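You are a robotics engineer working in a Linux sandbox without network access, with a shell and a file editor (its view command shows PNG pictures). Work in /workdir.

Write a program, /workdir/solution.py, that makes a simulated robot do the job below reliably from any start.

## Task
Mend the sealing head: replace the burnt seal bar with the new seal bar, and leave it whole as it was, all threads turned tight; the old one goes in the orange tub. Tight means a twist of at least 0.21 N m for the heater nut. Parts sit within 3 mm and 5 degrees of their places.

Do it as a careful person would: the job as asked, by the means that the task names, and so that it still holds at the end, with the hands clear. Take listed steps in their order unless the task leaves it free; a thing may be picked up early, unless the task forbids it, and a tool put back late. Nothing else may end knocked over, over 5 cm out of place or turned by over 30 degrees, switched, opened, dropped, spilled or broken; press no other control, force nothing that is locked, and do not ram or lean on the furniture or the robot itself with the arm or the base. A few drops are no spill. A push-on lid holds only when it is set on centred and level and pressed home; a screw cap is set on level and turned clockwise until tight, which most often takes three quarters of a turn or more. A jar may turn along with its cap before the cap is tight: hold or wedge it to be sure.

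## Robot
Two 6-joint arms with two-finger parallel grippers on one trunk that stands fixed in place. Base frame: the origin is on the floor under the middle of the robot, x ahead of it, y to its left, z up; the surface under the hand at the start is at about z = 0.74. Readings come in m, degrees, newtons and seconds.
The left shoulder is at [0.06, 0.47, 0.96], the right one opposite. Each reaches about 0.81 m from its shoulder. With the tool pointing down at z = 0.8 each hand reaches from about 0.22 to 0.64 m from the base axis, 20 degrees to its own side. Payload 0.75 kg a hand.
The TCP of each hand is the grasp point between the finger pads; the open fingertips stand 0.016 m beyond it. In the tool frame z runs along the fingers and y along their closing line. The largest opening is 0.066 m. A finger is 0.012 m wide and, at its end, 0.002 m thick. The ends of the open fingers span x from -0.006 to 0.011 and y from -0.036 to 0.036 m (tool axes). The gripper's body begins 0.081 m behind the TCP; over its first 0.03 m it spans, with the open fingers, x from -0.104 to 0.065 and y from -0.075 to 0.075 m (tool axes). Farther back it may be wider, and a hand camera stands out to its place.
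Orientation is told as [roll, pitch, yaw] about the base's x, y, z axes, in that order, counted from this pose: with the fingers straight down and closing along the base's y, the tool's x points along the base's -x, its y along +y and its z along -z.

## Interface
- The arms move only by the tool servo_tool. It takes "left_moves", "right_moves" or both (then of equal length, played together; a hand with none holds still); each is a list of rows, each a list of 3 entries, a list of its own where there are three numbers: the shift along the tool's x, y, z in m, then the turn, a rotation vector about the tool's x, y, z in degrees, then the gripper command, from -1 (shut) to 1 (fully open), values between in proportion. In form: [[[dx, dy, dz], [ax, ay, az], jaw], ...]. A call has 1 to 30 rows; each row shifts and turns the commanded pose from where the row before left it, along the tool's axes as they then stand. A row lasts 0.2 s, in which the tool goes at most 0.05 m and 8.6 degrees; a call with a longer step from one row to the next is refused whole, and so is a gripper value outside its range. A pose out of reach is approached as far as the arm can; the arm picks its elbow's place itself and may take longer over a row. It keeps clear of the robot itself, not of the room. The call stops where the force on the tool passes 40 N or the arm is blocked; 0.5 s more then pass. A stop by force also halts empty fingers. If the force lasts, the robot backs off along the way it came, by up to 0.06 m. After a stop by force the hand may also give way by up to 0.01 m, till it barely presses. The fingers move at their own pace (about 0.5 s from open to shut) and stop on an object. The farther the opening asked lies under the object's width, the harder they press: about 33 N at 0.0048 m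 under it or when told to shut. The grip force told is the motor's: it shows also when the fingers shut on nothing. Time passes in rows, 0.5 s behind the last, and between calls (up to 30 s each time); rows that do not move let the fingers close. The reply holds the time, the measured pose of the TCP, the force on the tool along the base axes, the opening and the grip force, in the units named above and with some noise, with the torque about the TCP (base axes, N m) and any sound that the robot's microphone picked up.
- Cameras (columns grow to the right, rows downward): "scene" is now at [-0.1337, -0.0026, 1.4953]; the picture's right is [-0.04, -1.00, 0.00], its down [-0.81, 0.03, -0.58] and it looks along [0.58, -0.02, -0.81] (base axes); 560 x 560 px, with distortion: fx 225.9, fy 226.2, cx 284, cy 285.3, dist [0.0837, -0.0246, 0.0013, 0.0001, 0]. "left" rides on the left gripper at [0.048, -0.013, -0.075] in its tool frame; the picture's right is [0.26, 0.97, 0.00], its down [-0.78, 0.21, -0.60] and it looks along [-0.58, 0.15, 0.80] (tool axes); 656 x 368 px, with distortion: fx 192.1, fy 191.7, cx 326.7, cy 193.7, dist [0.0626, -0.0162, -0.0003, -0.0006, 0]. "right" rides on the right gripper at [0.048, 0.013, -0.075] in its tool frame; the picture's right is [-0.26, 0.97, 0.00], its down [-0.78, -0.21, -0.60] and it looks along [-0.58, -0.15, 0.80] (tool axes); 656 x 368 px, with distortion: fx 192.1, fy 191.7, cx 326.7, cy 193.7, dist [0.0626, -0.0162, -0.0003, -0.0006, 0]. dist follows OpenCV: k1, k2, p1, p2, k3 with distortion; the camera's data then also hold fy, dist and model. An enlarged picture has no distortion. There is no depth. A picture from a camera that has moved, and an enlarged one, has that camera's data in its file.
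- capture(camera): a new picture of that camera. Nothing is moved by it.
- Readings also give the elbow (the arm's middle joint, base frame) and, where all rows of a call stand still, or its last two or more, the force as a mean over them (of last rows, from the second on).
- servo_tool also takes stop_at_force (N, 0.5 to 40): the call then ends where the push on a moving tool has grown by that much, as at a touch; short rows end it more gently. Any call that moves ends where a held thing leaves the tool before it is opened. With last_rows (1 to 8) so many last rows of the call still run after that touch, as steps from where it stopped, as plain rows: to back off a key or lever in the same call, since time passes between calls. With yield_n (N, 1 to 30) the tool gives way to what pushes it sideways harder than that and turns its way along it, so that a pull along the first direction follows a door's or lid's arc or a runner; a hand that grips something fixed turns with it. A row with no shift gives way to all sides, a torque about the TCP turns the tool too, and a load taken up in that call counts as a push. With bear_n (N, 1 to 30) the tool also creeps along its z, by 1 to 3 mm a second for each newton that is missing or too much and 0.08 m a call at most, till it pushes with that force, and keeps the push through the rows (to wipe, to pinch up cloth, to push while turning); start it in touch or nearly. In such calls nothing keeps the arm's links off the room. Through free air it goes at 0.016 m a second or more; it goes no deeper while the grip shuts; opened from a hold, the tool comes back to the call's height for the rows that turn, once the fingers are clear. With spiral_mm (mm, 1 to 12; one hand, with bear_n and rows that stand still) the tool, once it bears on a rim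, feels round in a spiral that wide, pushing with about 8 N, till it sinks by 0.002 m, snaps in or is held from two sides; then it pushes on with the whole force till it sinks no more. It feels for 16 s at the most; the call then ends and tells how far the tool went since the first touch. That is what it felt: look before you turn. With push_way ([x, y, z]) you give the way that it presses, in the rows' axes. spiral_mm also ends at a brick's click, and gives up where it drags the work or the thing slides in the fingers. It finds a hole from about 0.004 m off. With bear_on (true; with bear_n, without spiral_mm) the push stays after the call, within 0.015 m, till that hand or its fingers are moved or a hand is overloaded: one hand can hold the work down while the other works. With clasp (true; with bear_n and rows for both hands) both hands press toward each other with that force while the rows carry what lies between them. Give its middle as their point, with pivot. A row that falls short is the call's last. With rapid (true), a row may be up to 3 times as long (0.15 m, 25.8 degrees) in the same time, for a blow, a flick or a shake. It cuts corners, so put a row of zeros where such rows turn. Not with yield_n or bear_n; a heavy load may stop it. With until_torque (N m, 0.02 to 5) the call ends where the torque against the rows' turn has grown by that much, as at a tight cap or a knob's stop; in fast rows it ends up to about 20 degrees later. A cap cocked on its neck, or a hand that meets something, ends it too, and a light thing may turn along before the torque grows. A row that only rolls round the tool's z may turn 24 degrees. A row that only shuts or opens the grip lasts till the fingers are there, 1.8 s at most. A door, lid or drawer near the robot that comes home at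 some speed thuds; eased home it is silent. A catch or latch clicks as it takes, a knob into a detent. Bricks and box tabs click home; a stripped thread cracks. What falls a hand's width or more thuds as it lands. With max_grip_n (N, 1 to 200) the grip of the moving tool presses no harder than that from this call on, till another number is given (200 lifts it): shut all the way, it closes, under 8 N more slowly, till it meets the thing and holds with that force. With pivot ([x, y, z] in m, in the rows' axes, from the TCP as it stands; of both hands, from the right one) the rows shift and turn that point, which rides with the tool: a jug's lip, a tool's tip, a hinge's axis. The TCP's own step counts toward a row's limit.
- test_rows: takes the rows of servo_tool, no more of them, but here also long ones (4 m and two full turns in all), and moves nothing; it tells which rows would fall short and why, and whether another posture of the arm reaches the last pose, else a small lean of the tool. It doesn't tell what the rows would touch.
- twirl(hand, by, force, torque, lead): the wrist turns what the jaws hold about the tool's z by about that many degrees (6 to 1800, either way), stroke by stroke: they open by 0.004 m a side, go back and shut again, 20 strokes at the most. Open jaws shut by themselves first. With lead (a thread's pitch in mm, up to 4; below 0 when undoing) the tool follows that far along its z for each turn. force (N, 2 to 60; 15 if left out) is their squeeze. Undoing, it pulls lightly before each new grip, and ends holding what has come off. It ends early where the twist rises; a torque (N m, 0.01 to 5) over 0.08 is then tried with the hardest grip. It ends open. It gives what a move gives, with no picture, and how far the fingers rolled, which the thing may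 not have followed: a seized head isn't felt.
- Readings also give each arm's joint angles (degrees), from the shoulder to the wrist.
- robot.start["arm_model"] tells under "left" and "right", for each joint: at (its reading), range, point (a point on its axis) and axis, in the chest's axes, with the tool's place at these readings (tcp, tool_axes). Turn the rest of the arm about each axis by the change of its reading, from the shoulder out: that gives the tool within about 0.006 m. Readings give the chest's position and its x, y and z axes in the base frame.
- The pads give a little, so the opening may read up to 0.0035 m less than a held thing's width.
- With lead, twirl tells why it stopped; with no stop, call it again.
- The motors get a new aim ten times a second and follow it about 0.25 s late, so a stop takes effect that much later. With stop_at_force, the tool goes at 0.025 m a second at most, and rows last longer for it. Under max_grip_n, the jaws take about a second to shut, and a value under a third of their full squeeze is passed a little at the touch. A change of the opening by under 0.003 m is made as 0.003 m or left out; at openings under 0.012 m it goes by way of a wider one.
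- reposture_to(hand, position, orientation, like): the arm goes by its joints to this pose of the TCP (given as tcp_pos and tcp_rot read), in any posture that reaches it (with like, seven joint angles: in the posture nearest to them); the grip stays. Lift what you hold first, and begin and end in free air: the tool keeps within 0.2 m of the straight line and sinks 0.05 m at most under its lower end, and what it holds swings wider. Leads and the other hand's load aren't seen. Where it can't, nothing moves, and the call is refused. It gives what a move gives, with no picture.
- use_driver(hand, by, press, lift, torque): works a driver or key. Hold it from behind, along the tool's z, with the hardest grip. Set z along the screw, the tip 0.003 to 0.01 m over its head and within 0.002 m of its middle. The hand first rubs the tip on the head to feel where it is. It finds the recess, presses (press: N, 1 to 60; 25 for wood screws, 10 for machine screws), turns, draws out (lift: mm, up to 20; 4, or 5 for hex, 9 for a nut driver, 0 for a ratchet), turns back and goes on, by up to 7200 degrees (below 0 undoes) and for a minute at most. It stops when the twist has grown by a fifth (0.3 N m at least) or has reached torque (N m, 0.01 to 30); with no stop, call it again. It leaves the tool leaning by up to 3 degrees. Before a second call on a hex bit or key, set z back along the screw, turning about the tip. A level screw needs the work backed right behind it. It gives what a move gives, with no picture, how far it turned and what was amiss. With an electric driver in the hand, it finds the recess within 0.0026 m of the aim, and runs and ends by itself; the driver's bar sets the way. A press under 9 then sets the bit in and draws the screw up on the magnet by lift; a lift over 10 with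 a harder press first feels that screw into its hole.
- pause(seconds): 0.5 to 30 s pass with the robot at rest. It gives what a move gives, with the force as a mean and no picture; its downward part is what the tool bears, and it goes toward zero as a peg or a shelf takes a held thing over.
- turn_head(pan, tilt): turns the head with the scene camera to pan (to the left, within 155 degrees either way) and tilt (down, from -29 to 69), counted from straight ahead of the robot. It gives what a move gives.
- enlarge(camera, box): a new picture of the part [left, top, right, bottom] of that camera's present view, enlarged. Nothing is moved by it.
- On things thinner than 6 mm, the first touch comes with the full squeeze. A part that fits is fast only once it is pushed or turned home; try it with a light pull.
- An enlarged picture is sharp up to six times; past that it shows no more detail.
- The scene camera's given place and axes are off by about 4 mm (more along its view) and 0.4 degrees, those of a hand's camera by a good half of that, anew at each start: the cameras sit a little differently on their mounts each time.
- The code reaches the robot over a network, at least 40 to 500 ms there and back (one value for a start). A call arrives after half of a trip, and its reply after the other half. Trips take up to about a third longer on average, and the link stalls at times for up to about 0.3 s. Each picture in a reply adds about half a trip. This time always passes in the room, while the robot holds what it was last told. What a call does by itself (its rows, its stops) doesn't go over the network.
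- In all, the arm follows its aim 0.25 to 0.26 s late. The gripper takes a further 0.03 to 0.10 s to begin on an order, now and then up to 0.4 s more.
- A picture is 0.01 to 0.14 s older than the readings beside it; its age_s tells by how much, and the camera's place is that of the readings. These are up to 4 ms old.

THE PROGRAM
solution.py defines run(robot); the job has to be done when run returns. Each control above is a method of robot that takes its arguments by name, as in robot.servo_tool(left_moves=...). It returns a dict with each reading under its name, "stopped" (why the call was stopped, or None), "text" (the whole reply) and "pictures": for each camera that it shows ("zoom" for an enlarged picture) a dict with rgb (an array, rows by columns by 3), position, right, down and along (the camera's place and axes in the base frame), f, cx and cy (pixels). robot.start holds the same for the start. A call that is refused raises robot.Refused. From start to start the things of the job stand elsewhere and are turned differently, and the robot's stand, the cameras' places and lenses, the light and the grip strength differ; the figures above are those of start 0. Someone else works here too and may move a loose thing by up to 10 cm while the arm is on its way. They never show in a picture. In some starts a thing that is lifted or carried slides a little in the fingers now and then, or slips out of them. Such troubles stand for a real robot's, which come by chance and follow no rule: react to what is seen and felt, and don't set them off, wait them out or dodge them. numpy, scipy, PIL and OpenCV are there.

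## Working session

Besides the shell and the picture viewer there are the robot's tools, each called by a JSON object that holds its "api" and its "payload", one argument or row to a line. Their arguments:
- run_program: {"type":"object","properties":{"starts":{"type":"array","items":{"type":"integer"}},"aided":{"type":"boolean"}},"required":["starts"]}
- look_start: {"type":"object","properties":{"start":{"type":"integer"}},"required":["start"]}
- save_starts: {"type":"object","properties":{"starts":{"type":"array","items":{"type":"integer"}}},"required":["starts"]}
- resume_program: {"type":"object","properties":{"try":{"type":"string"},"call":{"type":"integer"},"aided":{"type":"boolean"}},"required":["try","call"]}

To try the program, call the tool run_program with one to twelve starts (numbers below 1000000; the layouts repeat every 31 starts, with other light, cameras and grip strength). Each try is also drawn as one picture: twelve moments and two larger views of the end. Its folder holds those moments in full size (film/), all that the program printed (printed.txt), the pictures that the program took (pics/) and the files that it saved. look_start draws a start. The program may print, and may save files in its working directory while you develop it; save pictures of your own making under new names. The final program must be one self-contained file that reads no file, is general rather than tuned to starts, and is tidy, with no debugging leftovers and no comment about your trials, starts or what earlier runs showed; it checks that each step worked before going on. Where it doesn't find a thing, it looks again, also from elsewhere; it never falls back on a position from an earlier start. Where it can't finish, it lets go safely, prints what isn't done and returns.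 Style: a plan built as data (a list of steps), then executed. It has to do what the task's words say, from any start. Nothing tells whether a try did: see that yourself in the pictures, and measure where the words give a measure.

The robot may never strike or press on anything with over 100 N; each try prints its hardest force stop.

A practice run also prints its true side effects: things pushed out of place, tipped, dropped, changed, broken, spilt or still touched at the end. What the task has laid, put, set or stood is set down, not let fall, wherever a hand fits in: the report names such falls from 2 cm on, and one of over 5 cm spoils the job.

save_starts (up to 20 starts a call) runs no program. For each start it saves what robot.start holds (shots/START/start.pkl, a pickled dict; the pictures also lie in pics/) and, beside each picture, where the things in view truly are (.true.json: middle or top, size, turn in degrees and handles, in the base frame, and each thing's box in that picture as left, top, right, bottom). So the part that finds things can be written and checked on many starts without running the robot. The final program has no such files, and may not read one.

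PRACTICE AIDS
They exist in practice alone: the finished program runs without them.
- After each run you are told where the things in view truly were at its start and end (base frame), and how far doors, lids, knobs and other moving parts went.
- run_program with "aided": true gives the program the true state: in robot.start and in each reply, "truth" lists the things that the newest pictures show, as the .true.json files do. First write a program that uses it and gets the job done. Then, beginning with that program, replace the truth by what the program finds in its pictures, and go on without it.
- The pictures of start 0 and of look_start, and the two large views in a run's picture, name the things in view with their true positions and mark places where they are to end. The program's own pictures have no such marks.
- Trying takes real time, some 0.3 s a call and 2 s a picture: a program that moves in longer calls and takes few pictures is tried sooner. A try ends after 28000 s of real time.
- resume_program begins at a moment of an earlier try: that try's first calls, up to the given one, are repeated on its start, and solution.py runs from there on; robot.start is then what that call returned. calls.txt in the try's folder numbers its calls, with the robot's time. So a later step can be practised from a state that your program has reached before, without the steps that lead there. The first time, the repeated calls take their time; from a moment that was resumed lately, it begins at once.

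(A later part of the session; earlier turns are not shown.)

```bash
cd /workdir && cat src/c_sight.py src/d_shapes.py src/e_survey.py
```

```text
# ---------------------------------------------------------------- outlines in pictures

SMALL_TWISTS = np.array([0, -4, 4]) * DEG


class View:
    """A picture with its camera."""

    def __init__(self, picture):
        self.rgb = np.asarray(picture["rgb"])
        self.size = np.array(self.rgb.shape[1::-1])
        axes = np.array([picture["right"], picture["down"], picture["along"]]).T
        self.pose = pose(picture["position"], turn(rotvec(axes)))
        self.f = np.array([picture["f"], picture.get("fy") or picture["f"]])
        self.centre = np.array([picture["cx"], picture["cy"]])
        self.dist = picture.get("dist")
        self.channels = {}

    def shrink(self, factor):
        size = np.round(self.size * factor).astype(int)
        self.rgb = cv2.resize(self.rgb, tuple(map(int, size)), interpolation=cv2.INTER_AREA)
        self.f, self.centre = self.f * size / self.size, (self.centre + 0.5) * size / self.size - 0.5
        self.size = size

    def pixels(self, points):
        """Where points given in the camera's frame show."""
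        n = points[..., :2] / np.maximum(points[..., 2:], 1e-3)
        if self.dist is not None:
            r = np.minimum((n * n).sum(-1, keepdims=True), 4.5)
            n = n * (1 + r * (self.dist[0] + r * self.dist[1]))
        return n * self.f + self.centre

    def channel(self, name):
        """A measure of colour that drops where a thing of that colour ends; "any" has three that change."""
        if name not in self.channels:
            r, g, b = cv2.split(cv2.GaussianBlur(self.rgb.astype(np.float32) / 255, (0, 0), 0.8))
            total = r + g + b + 0.2
            self.channels[name] = np.dstack({
                "red": lambda: [3 * (r - g) / total],
                "not red": lambda: [3 * (g - r) / total],
                "yellow": lambda: [4 * (np.minimum(r, g) - b) / total],
                "warm": lambda: [2 * (r - b) / total],
                "not green": lambda: [6 * ((r + b) / 2 - g) / total],
                "dark": lambda: [-0.7 * np.log(total)],
                "any": lambda: [0.7 * np.log(total), 2 * (r - g) / total, 2 * (b - g) / total],
            }[name]())
        return self.channels[name]


def sample(image, uv):
    uv = uv.astype(np.float32)
    return np.atleast_3d(cv2.remap(image, uv[..., 0], uv[..., 1], cv2.INTER_LINEAR, borderMode=cv2.BORDER_REPLICATE))


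def size_of(change):
    return change[..., 0] if change.shape[-1] == 1 else norm(change)


class Solid:
    """A convex piece of a thing. Its outline is sought in a colour channel, if it names one."""

    def __init__(self, points, channel=None, weight=1.0, opaque=True, keep=None):
        self.points, self.channel, self.weight, self.keep = np.asarray(points, float), channel, weight, keep
        self.planes = np.unique(ConvexHull(self.points).equations.round(7), axis=0) if opaque else None

    def hides(self, eye, points):
        normals, distances = self.planes[:, :3], self.planes[:, 3] - 0.0007
        slope = (points - eye) @ normals.T
        with np.errstate(divide="ignore", invalid="ignore"):
            t = -(normals @ eye + distances) / slope
        enter, leave = np.where(slope < 0, t, -np.inf).max(1), np.where(slope > 0, t, np.inf).min(1)
        return (enter < leave) & (enter < 1 - 0.003 / norm(points - eye)) & (leave > 0)


def placed(solids, T, seen=False):
    """The solids at another pose; unless `seen`, they only hide things."""
    return [Solid(apply(T, s.points), s.channel if seen else None, s.weight, s.planes is not None)
            for s in solids if seen or s.planes is not None]


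def corners_of(solids):
    return np.vstack([solid.points for solid in solids])


def outline(view, M, solids, spacing):
    """For each solid: the visible points of its outline, their pixels and their outward normals."""
    eye, found = inv(M)[:3, 3], []
    for solid in solids:
        X = apply(M, solid.points)
        if solid.channel is None or X[:, 2].min() < 0.005:
            continue
        flat = X[:, :2] / X[:, 2:] * view.f
        a = cv2.convexHull(flat.astype(np.float32), returnPoints=False).ravel()
        b = np.roll(a, -1)
        lengths = norm(flat[b] - flat[a])
        run = np.r_[0, np.cumsum(lengths)]
        count = int(np.clip(run[-1] / spacing, 8, 400))
        along = (np.arange(count) + 0.5) / count * run[-1]
        k = np.searchsorted(run, along) - 1
        share = ((along - run[k]) / lengths[k])[:, None]
        points = solid.points[a[k]] * (1 - share) + solid.points[b[k]] * share
        normals = (flat[b[k]] - flat[a[k]])[:, ::-1] * [1, -1] / lengths[k, None]
        uv = view.pixels(apply(M, points))
        visible = ((uv > 4) & (uv < view.size - 5)).all(1)
        if solid.keep:
            visible &= solid.keep(points)
        for other in solids:
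            if other is not solid and other.planes is not None and visible.any():
                visible[visible] = ~other.hides(eye, points[visible])
        if visible.any():
            found.append((solid, points[visible], uv[visible], normals[visible]))
    return found


def edges(image, uv, normals, reach):
    """The offset and the strength of the best drop along each normal."""
    step, half = (0.5, 3) if reach < 8 else (1.0, 2)
    s = np.arange(-reach - 3, reach + 3.01, step)
    line, tangents = uv[:, None] + s[:, None] * normals[:, None], normals[:, None, ::-1] * [-1, 1]
    profile = sum(sample(image, line + side * tangents) for side in (-1.5, 0, 1.5)) / 3
    drop, s = size_of(profile[:, :-2 * half] - profile[:, 2 * half:]), s[half:-half]
    i = np.clip((drop * np.exp(-0.5 * (s / reach) ** 2)).argmax(1), 1, len(s) - 2)
    a, b, c = (drop[np.arange(len(drop)), i + k] for k in (-1, 0, 1))
    peak = np.clip(0.5 * (a - c) / np.minimum(a - 2 * b + c, -1e-6), -1, 1)
    return s[i] + peak * step, np.where((b >= a) & (b >= c), b, 0)


def fit(view, T, solids, slack, reaches=(12, 6, 3, 3), start=None):
    """The pose near T at which the solids' outlines lie on edges, and the share that does.

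    `slack` is how far the pose may be off, along and about the thing's own axes.
    """
    M, prior = inv(view.pose) @ T, np.diag(1 / np.square(slack))
    x = np.zeros(6) if start is None else np.r_[(inv(T) @ start)[:3, 3], rotvec(inv(T) @ start)]
    for reach in reaches:
        found = outline(view, M @ pose(x[:3], turn(x[3:])), solids, 5.0)
        if not found:
            return T, 0.0
        points, uv, normals = (np.vstack([f[k] for f in found]) for k in (1, 2, 3))
        offset, strength = np.hstack([edges(view.channel(s.channel), u, n, reach) for s, _, u, n in found])
        worth = np.concatenate([np.full(len(u), s.weight) for s, _, u, _ in found])
        trust, targets = worth * np.clip((strength - 0.06) / 0.12, 0, 1), uv + offset[:, None] * normals

        def misses(x):
            return ((view.pixels(apply(M @ pose(x[:3], turn(x[3:])), points)) - targets) * normals).sum(1)

        for k in range(4):
            miss = misses(x)
            J = np.array([misses(x + 1e-6 * e) - miss for e in np.eye(6)]).T / 1e-6
            scale = max(0.7, reach / (2 + 1.5 * k))
            w = trust / (1 + (miss / scale) ** 2) ** 2 / (3 * scale) ** 2
            x = x - np.linalg.solve(J.T @ (J * w[:, None]) + prior, J.T @ (w * miss) + prior @ x)
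    return T @ pose(x[:3], turn(x[3:])), float(trust[np.abs(misses(x)) < 1.5].sum() / max(worth.sum(), 15))


def guesses(view, T, solids, spread, twists, count=4):
    """The best poses among those that show the thing shifted in the picture and turned on its foot."""
    reach = spread * view.f[0]
    step = max(1.5, reach / 22)
    shifts = np.stack(np.meshgrid(*[np.arange(-reach, reach + 0.01, step)] * 2), -1)
    slopes, peaks = {}, []
    for twist in twists:
        M = inv(view.pose) @ T @ level(0, 0, 0, twist)
        score = np.zeros(shifts.shape[:2], np.float32)
        for solid, _, uv, normals in outline(view, M, solids, 8.0):
            if solid.channel not in slopes:
                soft = cv2.GaussianBlur(view.channel(solid.channel), (0, 0), step)
                slopes[solid.channel] = [cv2.Sobel(soft, -1, 1 - k, k, scale=-step / 3.2) for k in (0, 1)]
            places = uv[:, None] + shifts.reshape(-1, 2)
            drop = sum(sample(slopes[solid.channel][k], places) * normals[:, k, None, None] for k in (0, 1))
            score += solid.weight * (np.clip(size_of(drop), -0.1, 0.3) - 0.1).sum(0).reshape(score.shape)
        tops = np.argwhere(score >= cv2.dilate(score, np.ones((5, 5))))
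        peaks += [(score[i, j], shifts[i, j], M) for i, j in tops]
    peaks.sort(key=lambda peak: -peak[0])
    return [view.pose @ pose(np.r_[shift / view.f * M[2, 3], 0]) @ M for _, shift, M in peaks[:count]]


def search(view, T, solids, slack, spread, twists=(0,)):
    """The best fit within `spread`, as an angle seen from the camera, of the pose T."""
    results = [fit(view, T, solids, slack, start=start) for start in [T] + guesses(view, T, solids, spread, twists)]
    return max(results, key=lambda result: result[1])


# ---------------------------------------------------------------- shapes
# Each thing's frame lies in the middle of its underside, with x along it and z up.

def box(half_x, ys, zs, chamfer=0.0):
    lo, hi = np.array([-half_x, ys[0], zs[0]]), np.array([half_x, ys[1], zs[1] + 1e-5])
    signs = np.array([[a, b, c] for a in (-1, 1) for b in (-1, 1) for c in (-1, 1)])
    return np.vstack([(lo + hi) / 2 + signs * ((hi - lo) / 2 - chamfer * (1 - axis))
                      for axis in np.eye(3)[:3 if chamfer else 1]])


def ring(x, y, radius, zs, n=16):
    a = np.arange(n) * 2 * np.pi / n
    return np.vstack([np.c_[x + radius * np.cos(a), y + radius * np.sin(a), np.full(n, z)] for z in zs])


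def mark(points, channel, weight=1.0):
    return Solid(points, channel, weight, opaque=False)


def fingers(width):
    """The fingers in the tool's frame, as things that hide others."""
    rows = [(0.016, -0.0021, 0.0077, 0.0, 0.002), (-0.02, -0.0155, 0.0143, 0.0036, 0.019),
            (-0.06, -0.03, 0.025, 0.0036, 0.035)]
    points = np.array([[x, y + width / 2, z] for z, *xy in rows for x in xy[:2] for y in xy[2:]])
    return [Solid(points * [1, side, 1]) for side in (-1, 1)]


def fingertips(width):
    return [Solid(s.points[:8], "dark", opaque=False, keep=lambda p: p[:, 2] > -0.016) for s in fingers(width)]


def screws(xs, y, z, radius, channel):
    return [mark(ring(x, y, radius, [z], 12), channel) for x in xs]


def bar(channel):
    return [Solid(box(0.03, (-0.012, 0.012), (0, 0.0198), 0.0006), channel),
            mark(box(0.0297, (-0.0117, 0.0117), (0.02, 0.02)), "any"),
            *screws((-0.018, 0.018), 0, 0.0203, 0.0022, "any")]


STUD_X, STUD_TOP = 0.0541, 0.076
CARRIER = [
    mark(box(0.086, (-0.0485, 0.0485), (0.0197, 0.0197)), "not green", 0.15),
    mark(box(0.04, (-0.0411, -0.0315), (0.0221, 0.0221)), "yellow"),
    Solid(box(0.021, (0.034, 0.046), (0.022, 0.031))),
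    *screws((-0.014, 0, 0.014), 0.0398, 0.0311, 0.0023, "yellow"),
    *[Solid(ring(x, 0, 0.0038, [0.022, 0.0755], 8)) for x in (-STUD_X, STUD_X)],
    *[mark(ring(x, 0, 0.003, [STUD_TOP]), "any", 2.0) for x in (-STUD_X, STUD_X)],
]
POCKET = [Solid(box(half_x, ys, (0.022, 0.0288), 0.001) + [side * x, 0, 0], "red", 0.6)
          for side in (-1, 1) for x, half_x, ys in [(0.02315, 0.00785, (0.0131, 0.0172)),
                                                    (0.02315, 0.00785, (-0.0172, -0.0131)),
                                                    (0.03375, 0.00275, (-0.0172, 0.0172))]]
BLOCK = [
    Solid(box(0.07, (-0.0147, 0.0147), (-0.0007, 0.0184)), "red"),
    Solid(box(0.0305, (-0.0114, 0.0114), (0.018, 0.0265), 0.002), "not red", 0.5),
    *screws((-0.02, 0.02), 0, 0.0269, 0.0026, "yellow"),
    *screws((-STUD_X, STUD_X), 0, 0.0184, 0.0048, "not red"),
]
NUT = [Solid(ring(0, 0, 0.0149, [0.001, 0.018], 24), "any", 0.5), mark(ring(0, 0, 0.0149, [0.018], 24), "any"),
       mark(ring(0, 0, 0.0042, [0.018]), "any", 2.0)]
TUB = [mark(np.vstack([ring(x, y, 0.01, [0.001, 0.035]) for x in (-0.065, 0.065) for y in (-0.045, 0.045)]), "warm")]


def gold(light, red, blue):
    return (blue < -0.08) & (red > -0.06) & (red < -0.7 * blue)


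def orange(light, red, blue):
    return (red > 0.1) & (blue < -0.4 * red) & (red > -0.6 * blue) & (light > 0.1)


def scarlet(light, red, blue):
    return (red > 0.35) & (blue > -0.4 * red)


def brown(light, red, blue):
    return (light < 0.1) & (red > 0.03) & (blue < 0)


def steel(light, red, blue):
    return (light > 0.2) & (np.hypot(red, blue) < 0.15)


def painted(light, red, blue):
    return scarlet(light, red, blue) | gold(light, red, blue) & (blue < -0.3)


@dataclass(eq=False)
class Thing:
    """Something on the table, and what is known of it."""
    name: str
    solids: list
    colour: object                # tells its colour in the map
    length: float                 # half its length
    patch: float                  # half the width of its coloured patch
    repeats: int                  # how often its shape repeats in a full turn
    rating: float = 0.5           # the least rating at which it counts as found
    alone: bool = True            # small, so that free ground shows around it
    width: float = 0.0            # between the fingers
    grip: float = 0.0             # height of the grasp point over its underside
    seat: tuple = (0, 0, 0)       # its place in the head
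    entry: float = 0.0            # the height over its seat at which it first meets the head
    thread: float = 0.0           # the last part of that height, which it is screwed down
    rise: float = 0.0             # how far it now stands over its seat
    fitted: bool = False          # in the head, as against lying at `pose`
    pose: np.ndarray = None

    def twists(self):
        return np.arange(0, 360 / self.repeats, 10) * DEG


def make_things():
    nut = dict(solids=NUT, colour=steel, length=0.0145, patch=0.008, repeats=36, rating=0.9,
               width=0.0284, grip=0.02, entry=0.016, thread=0.007, fitted=True)
    seal = dict(length=0.03, patch=0.008, repeats=2, width=0.0234, grip=0.024, seat=(0, 0, 0.022), entry=0.007)
    return {thing.name: thing for thing in (
        Thing("head", CARRIER, painted, 0.085, 0.012, 1, alone=False),
        Thing("tub", TUB, orange, 0.075, 0.03, 2, alone=False),
        Thing("heater block", BLOCK, scarlet, 0.07, 0.008, 2, width=0.0294, grip=0.021, seat=(0, 0, 0.042),
              entry=0.034, fitted=True),
        Thing("burnt bar", bar("dark"), brown, fitted=True, **seal),
        Thing("new bar", bar("yellow"), gold, **seal),
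        Thing("left nut", seat=(-STUD_X, 0, 0.06), **nut),
        Thing("right nut", seat=(STUD_X, 0, 0.06), **nut))}


# ---------------------------------------------------------------- the table from above

def disc(cells):
    return cv2.getStructuringElement(cv2.MORPH_ELLIPSE, (cells, cells))


class Survey:
    """A map of the table, made of three enlarged pictures of the scene camera."""
    CELL, FAR, LEFT = 0.002, 0.74, 0.56
    STRIPS = np.array([-0.36, 0.0, 0.36])

    def __init__(self, views):
        self.views = views
        y, x = np.meshgrid(np.arange(self.LEFT, -self.LEFT, -self.CELL), np.arange(self.FAR, 0.16, -self.CELL))
        self.points = np.dstack([x, y, np.full_like(x, TABLE)])
        colour = np.choose(np.abs(y[..., None] - self.STRIPS).argmin(-1)[..., None], [
            sample(view.channel("any"), view.pixels(apply(inv(view.pose), self.points))) for view in views])
        self.colour = colour = cv2.GaussianBlur(colour, (0, 0), 1.0)
        tint = -colour[..., 1:].mean(-1)
        usual = np.median(tint[tint > 0.06])
        green = (tint > 0.3 * usual) & (colour[..., 1] < -0.1 * usual)
        self.green = cv2.morphologyEx(green.astype(np.uint8), cv2.MORPH_OPEN, disc(5))
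        self.top = cv2.fillConvexPoly(np.zeros_like(self.green), cv2.convexHull(cv2.findNonZero(self.green)), 1)
        slope = norm(np.dstack(np.gradient(colour * [0.5, 1, 1], axis=(0, 1))))
        even = cv2.morphologyEx(((slope < 0.012) & (self.green < self.top)).astype(np.uint8), cv2.MORPH_OPEN, disc(5))
        _, labels, stats, _ = cv2.connectedComponentsWithStats(even)
        board = even & (stats[labels, cv2.CC_STAT_AREA] > 0.03 / self.CELL ** 2)
        self.ground = self.green | board
        self.room = self.distances(self.ground)

    def distances(self, mask):
        return cv2.distanceTransform(np.pad(mask, 1), cv2.DIST_L2, 5)[1:-1, 1:-1] * self.CELL

    def cells(self, points):
        return ([self.LEFT, self.FAR] - np.asarray(points)[..., 1::-1]) / self.CELL

    def read(self, layer, points):
        return sample(layer, self.cells(points))[..., 0]

    def view_of(self, T):
        return self.views[np.abs(T[1, 3] - self.STRIPS).argmin()]

    def along_rays(self, points, z):
        """The points at height z that the scene camera sees in the same place."""
        eye = self.views[0].pose[:3, 3]
        return eye + (points - eye) * (z - eye[2]) / (points[..., 2:] - eye[2])

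    def blurred(self, mask, width):
        return cv2.GaussianBlur(mask.astype(np.float32), (0, 0), width / self.CELL)

    def cover(self, points):
        """The cells that a thing with these corners hides, with a margin."""
        hull = cv2.convexHull(self.cells(self.along_rays(points, TABLE)).astype(np.int32))
        return cv2.dilate(cv2.fillConvexPoly(np.zeros_like(self.top), hull, 1), disc(13)) > 0

    def find(self, thing, solids, skipped):
        """The pose of a thing, or None: its outline is tried on the patches of its colour."""
        patches = self.blurred(thing.colour(*cv2.split(self.colour)) & (self.ground < self.top) & ~skipped, thing.patch)
        if thing.alone:
            patches[self.blurred(self.ground, 0.03) < 0.3] = 0
        places = self.along_rays(self.points, TABLE + corners_of(solids)[:, 2].max() / 2)
        slack, best, rating = [0.01, 0.01, 0.001, 0.01, 0.01, 0.3], None, thing.rating
        for _ in range(6):
            peak = np.unravel_index(patches.argmax(), patches.shape)
            if patches[peak] < 0.12:
                break
            T = level(*places[peak][:2], TABLE)
            view = self.view_of(T)
            rough = guesses(view, T, solids, 0.015 + 0.6 * thing.length, thing.twists())[0]
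            x, y, _ = self.along_rays(rough[:3, 3], TABLE)
            T, score = search(view, level(x, y, TABLE, yaw_of(rough)), solids, slack, 0.012, SMALL_TWISTS)
            if score + patches[peak] / 2 > rating:
                best, rating = level(*T[:2, 3], TABLE, yaw_of(T)), score + patches[peak] / 2
            patches[norm(places - places[peak]) < 0.02 + thing.length] = 0
        self.rating = rating
        return best

    def clearance(self, corners):
        """How far each cell is from all that stands on the green, but for the thing with these corners."""
        return self.distances(self.green | (1 - self.top) | self.cover(corners))
```

```bash
cd /workdir && cat dev/hook.py dev/mk.py dev/vw.py dev/rp.py dev/st.py; ls dev; ls runs; ls shots | head -50
```

```text
"""dev harness: builds the solution from src/, logs calls, replays, draws fits"""
import time,glob,os,sys,pickle,json,numpy as np,cv2
np.set_printoptions(precision=2,suppress=True,linewidth=200)
def build(): return ''.join(open(f).read() for f in sorted(glob.glob('/workdir/src/[a-z]_*.py')))
class Tap:
    def __init__(s,robot,run=None,n=0):
        s.robot=robot;s.Refused=getattr(robot,'Refused',Exception);s.log=[];s.old=[];s.truth={};s.t0=time.time();s.cap=900;s.views={}
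        if run:
            d=glob.glob(f'/workdir/runs/{run}*')[0];s.start,L=pickle.load(open(d+'/log.pkl','rb'));s.old=L[:n]
            s.out=sys.stdout
            if robot is not None: sys.stdout=open(os.devnull,'w')
        else: s.start=robot.start
        s.note(s.start)
    def note(s,r):
        seen={}
        for t in r.get('truth',[]):
            if 'centre' in t: seen.setdefault(t['name'],[]).append(t)
        s.truth.update(seen)
    def live(s): return len(s.log)>=len(s.old)
    def __getattr__(s,name):
        def f(**kw):
            i=len(s.log)
            if i>s.cap or time.time()-s.t0>1800: raise SystemExit('harness limit')
            if i<len(s.old):
                e=s.old[i]
                if i==len(s.old)-1 or e[0]!=name: sys.stdout=s.out
                assert e[0]==name,(i,e[0],name);r=e[2]
                if isinstance(r,str): s.log.append(e);raise s.Refused(r)
            else:
                try: r=getattr(s.robot,name)(**kw)
                except s.Refused as x: s.log.append((name,kw,str(x)));print('REFUSED',name,x);raise
                if r.get('stopped'): print('  stop',i+1,r['stopped'])
            s.log.append((name,kw,r));s.note(r);return r
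        return f
    def save(s): pickle.dump((s.start,s.log),open('log.pkl','wb'));pickle.dump(s.views,open('views.pkl','wb'))
def draw(g,view,T,solids,k=1.5):
    im=cv2.resize(view.rgb,None,fx=k,fy=k,interpolation=cv2.INTER_CUBIC)
    for s,P,uv,n in g['outline'](view,g['inv'](view.pose)@T,solids,6.):
        d,st=g['edges'](view.channel(s.channel),uv,n,3)
        for u,a,b in zip(uv,d,st):
            cv2.circle(im,(int((u[0]+.5)*k*16-8),int((u[1]+.5)*k*16-8)),18,(0,0,255) if b>.07 and abs(a)<1.5 else (255,0,255),-1,cv2.LINE_AA,4)
    return im
def watch(g,tap,pics=True):
    old=g['search']
    def search(view,T,solids,*a,**k):
        R,sc=old(view,T,solids,*a,**k);d=g['inv'](T)@R
        print('  fit',len(tap.log),'%.2f'%sc,d[:3,3]*1000,np.degrees(g['rotvec'](d)))
        if pics and tap.live(): cv2.imwrite('v%03d.jpg'%len(tap.log),draw(g,view,R,solids)[...,::-1])
        return R,sc
    g['search']=search
def show(tap,arm,tag='',T=None,g=None):
    r=arm.job.reading;h=arm.side
    e='' if T is None else 'err %s'%(g['gap'](arm.pose(),T)*np.r_[[1000]*3,[57.3]*3])
    print(tag,len(tap.log),'p',arm.pose()[:3,3]*1000,e,'q6',r[h+'_joint angles'][6],'F',r[h+'_contact_force'],'Tz',r[h+'_wrist_torque'][2],'w',r[h+'_grip_width'],r[h+'_grasp_force'])
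def tr(tap,*names):
    print('   true',[(n[:10],t['centre'],t['yaw'],t['tilt']) for n in names for t in tap.truth.get(n,[])])

NAMES={'head':'head carrier','tub':'orange tub','heater block':'heater block','burnt bar':'burnt seal bar','new bar':'new seal bar','left nut':'heater nut','right nut':'heater nut'}
def instrument(g,tap,pics=True):
    """verbose dev prints around the solution's own functions"""
    Job,Arm=g['Job'],g['Arm'];inv=g['inv'];K=np.r_[[1000]*3,[57.3]*3];st={}
    old=g['search']
    def search(view,T,solids,*a,**k):
        R,sc=old(view,T,solids,*a,**k)
        if sc>=st.get('sc',-1) or st.get('view') is not view: st.update(view=view,R=R,sc=sc,solids=solids,T=T)
        return R,sc
    g['search']=search
    def wrap(cls,name,after):
        f=getattr(cls,name)
        def w(self,*a,**k):
            try: return f(self,*a,**k)
            finally: after(self,*a,**k)
        setattr(cls,name,w)
    def fitline(tag):
        d=inv(st['T'])@st['R'];print('  %d %s %.2f'%(len(tap.log),tag,st['sc']),(d[:3,3]*1000).round(1),np.degrees(g['rotvec'](d)).round(1))
        tap.views[len(tap.log)]=dict(tag=tag,cam=st['view'].pose,size=st['view'].size,T=st['T'],R=st['R'],sc=st['sc'],solids=[(s.points,s.channel,s.weight,s.planes is not None) for s in st['solids']])
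        if pics and tap.live(): cv2.imwrite('v%03d.jpg'%len(tap.log),draw(g,st['view'],st['R'],st['solids'],1.2)[...,::-1])
    wrap(Job,'look_at',lambda j,a,t,s:fitline('see '+t.name))
    wrap(Job,'look_at_head',lambda j,a,s:fitline('see head'))
    wrap(Job,'look_at_seat',lambda j,a,t:(fitline('seat '+t.name+' rise %.1f'%(t.rise*1000)),t.thread and print('      in hand',((inv(a.pose())@st['R'])[:3,3]*1000).round(1))))
    def ld(j,a): fitline('load');print('      held',(a.held[:3,3]*1000).round(1),'tilt %.1f'%(g['tilt_of'](a.held)*57.3))
    wrap(Job,'look_at_load',ld)
    wrap(Job,'locate',lambda j,t:t.alone and print('  %d locate'%len(tap.log),t.name,'%.2f'%j.chart.rating,None if t.pose is None else (t.pose[:3,3]*1000).round()))
    def mv(tag):
        def f(a,T,*r,**k):
            print('  %d %s %s'%(len(tap.log),a.side[0],tag+('!' if k.get('free') is False else '')),(a.pose()[:3,3]*1000).round(),'e',(g['gap'](a.pose(),T)*K).round(1),'F',a.get('contact_force').round(),'w',a.width())
        return f
    wrap(Arm,'move',mv('mv'));wrap(Arm,'settle',mv('st'))
    wrap(Arm,'roll',lambda a,to,op,*r,**k:op==0 and print('  %d %s roll'%(len(tap.log),a.side[0]),(a.pose()[:3,3]*1000).round(1),'q6 %.0f'%(a.joints()[5]*57.3),'F',a.get('contact_force').round(),'Tz',a.get('wrist_torque')[2],'w',a.width(),a.job.reading.get('sound','')))
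ARM=['command','opening','offsets','lags','mount','mount_shift','sighted','held','gauge'];THING=['rise','fitted','pose']
def snapshot(job):
    import copy
    return copy.deepcopy(dict(arms={k:({n:getattr(a,n) for n in ARM},a.load and a.load.name) for k,a in job.arms.items()},
        things={k:{n:v for n,v in vars(t).items() if n in THING or n in('tight','spot')} for k,t in job.things.items()},
        job={n:v for n,v in vars(job).items() if n not in('robot','arms','lens','things','head','tub','chart')}))
def restore(job,S):
    for k,(d,load) in S['arms'].items(): vars(job.arms[k]).update(d);job.arms[k].load=load and job.things[load]
    for k,d in S['things'].items(): vars(job.things[k]).update(d)
    vars(job).update(S['job'])
def main(g,robot,run=None,step=0,last=99,pics=True):
    tap=Tap(robot);C={};plan=list(g['PLAN'])
    if run:
        d=glob.glob(f'/workdir/runs/{run}*')[0];C={k:v for k,v in pickle.load(open(d+'/ck.pkl','rb')).items() if k<=step}
        tap.start,L=pickle.load(open(d+'/log.pkl','rb'));tap.log=[(a,b,c if isinstance(c,str) else {k:v for k,v in c.items() if k!='pictures'}) for a,b,c in L[:C[step][0]]]
        init=g['Job'].__init__
        def i2(s,r): init(s,r);restore(s,C[step][1])
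        g['Job'].__init__=i2
    def tagged(k,action):
        first=[1]
        def f(job,*a):
            if first: first.pop();C[k]=(len(tap.log),snapshot(job));print(' [step %d call %d t %s]'%(k,len(tap.log),job.reading['time_s']))
            action(job,*a)
            if k==last: C[k+1]=(len(tap.log),snapshot(job));print(' [step %d call %d]'%(k+1,len(tap.log)))
        return f
    g['PLAN'][:]=[(w,tagged(k,a),*n) for k,(w,a,*n) in enumerate(plan)][step:last+1]
    instrument(g,tap,pics)
    try: g['run0'](tap)
    finally: tap.save();pickle.dump(C,open('ck.pkl','wb'))
import sys,glob,pickle
a=sys.argv[1:]+[None]*3
run=None if a[0] in(None,'-') else a[0];step=int(a[1] or 0);last=int(a[2] or 99)
open('/workdir/solution.py','w').write("""import sys;sys.path.insert(0,'/workdir/dev')
from hook import *
exec(build())
run0=run
def run(robot): main(globals(),robot,%r,%d,%d)
"""%(run,step,last))
if run:
    d=glob.glob(f'/workdir/runs/{run}*')[0];print('resume',d.split('/')[-1],'call',pickle.load(open(d+'/ck.pkl','rb'))[step][0])
"""pictures of a run with the poses that the run used (from views.pkl)"""
import sys;sys.path.insert(0,'/workdir/dev')
from hook import *
exec(build())
me=sys.modules[__name__].__dict__
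def load(run):
    d=glob.glob(f'/workdir/runs/{run}*')[0];return pickle.load(open(d+'/log.pkl','rb'))[1],pickle.load(open(d+'/views.pkl','rb'))
def view_of(L,V,n,fin=None):
    v=View(L[n-1][2]['pictures']['zoom']);e=V[n];v.pose=e['cam'];v.shrink(e['size'][0]/v.size[0] if fin is None else fin);return v
def pic(name,*items,k=3):
    ims=[draw(me,v,T,s,k)[...,::-1] for v,T,s in items]
    h=max(i.shape[0] for i in ims)
    cv2.imwrite(name,np.hstack([np.pad(i,((0,h-i.shape[0]),(0,4),(0,0))) for i in ims]))
"""offline replay: python3 dev/rp.py RUN N [from]  (writes overlays to /tmp/rp)"""
import sys;sys.path.insert(0,'/workdir/dev')
from hook import *
os.makedirs('/tmp/rp',exist_ok=True);os.chdir('/tmp/rp')
for f in glob.glob('v*.jpg'): os.remove(f)
exec(build())
tap=Tap(None,sys.argv[1],int(sys.argv[2]));tap.live=lambda:True;tap.cap=int(sys.argv[2])-1
instrument(globals(),tap,True)
try: run(tap)
except (SystemExit,Trouble,AssertionError) as e: print('END',repr(e))
"""offline state after replaying RUN up to call N: from st import *; job,tap=state(RUN,N)"""
import sys;sys.path.insert(0,'/workdir/dev')
from hook import *
exec(build())
VIEWS={}
def state(r,n):
    tap=Tap(None,r,n);tap.live=lambda:False;tap.cap=n-1;jobs=[]
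    init=Job.__init__;view=Arm.view
    def i2(s,*a): jobs.append(s);init(s,*a)
    def v2(s,*a):
        v=view(s,*a);VIEWS[len(tap.log)]=(v,s.pose(),s.held,s.width(),s.job.head.pose);return v
    Job.__init__=i2;Arm.view=v2
    o=sys.stdout;sys.stdout=open(os.devnull,'w');tap.out=sys.stdout
    try: run(tap)
    except (SystemExit,Trouble,AssertionError) as e: print('END',repr(e),file=o)
    sys.stdout=o;Job.__init__=init;Arm.view=view
    return jobs[0],tap
class G: pass
me=sys.modules[__name__].__dict__
def pic(name,*items,k=3):
    ims=[draw(me,v,T,s,k)[...,::-1] for v,T,s in items]
    h=max(i.shape[0] for i in ims)
    cv2.imwrite(name,np.hstack([np.pad(i,((0,h-i.shape[0]),(0,4),(0,0))) for i in ims]))
G.pkl
Ms.pkl
Ms2.pkl
Ms3.pkl
__pycache__
a.png
b.png
ba.py
ctl.py
dry.py
exp.py
fm.py
hook.py
jl.py
job.py
kin.py
lay.py
lg.py
lg2.py
mk.py
model.py
mont.py
pl.py
rp.py
st.py
st1.pkl
sv.py
sv2.py
sv3.py
t1.py
t10.py
t11.py
t12.py
t13.py
t14.py
t15.py
t2.py
t3.py
t4.py
t5.py
t6.py
t7.py
t8.py
t9.py
tt.py
vis.py
vw.py
z12.png
z14.png
z7.png
003_start0
004_start0
005_start0
006_start0
007_start0
008_start0
009_start0
010_start0
011_start0
012_start0
013_start0
014_start0
015_start0
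016_start0
017_start1
017_start10
017_start11
017_start12
017_start2
017_start3
017_start4
017_start5
017_start6
017_start7
017_start8
017_start9
018_start17
018_start25
018_start27
018_start28
018_start29
018_start30
019_start0
020_start0
021_start0
022_start0
023_start0
024_start0
025_start0
026_start0
027_start0
0
1
10
11
12
13
14
15
16
17
18
19
2
20
21
22
23
24
25
26
27
28
29
3
30
4
5
6
7
8
9
```

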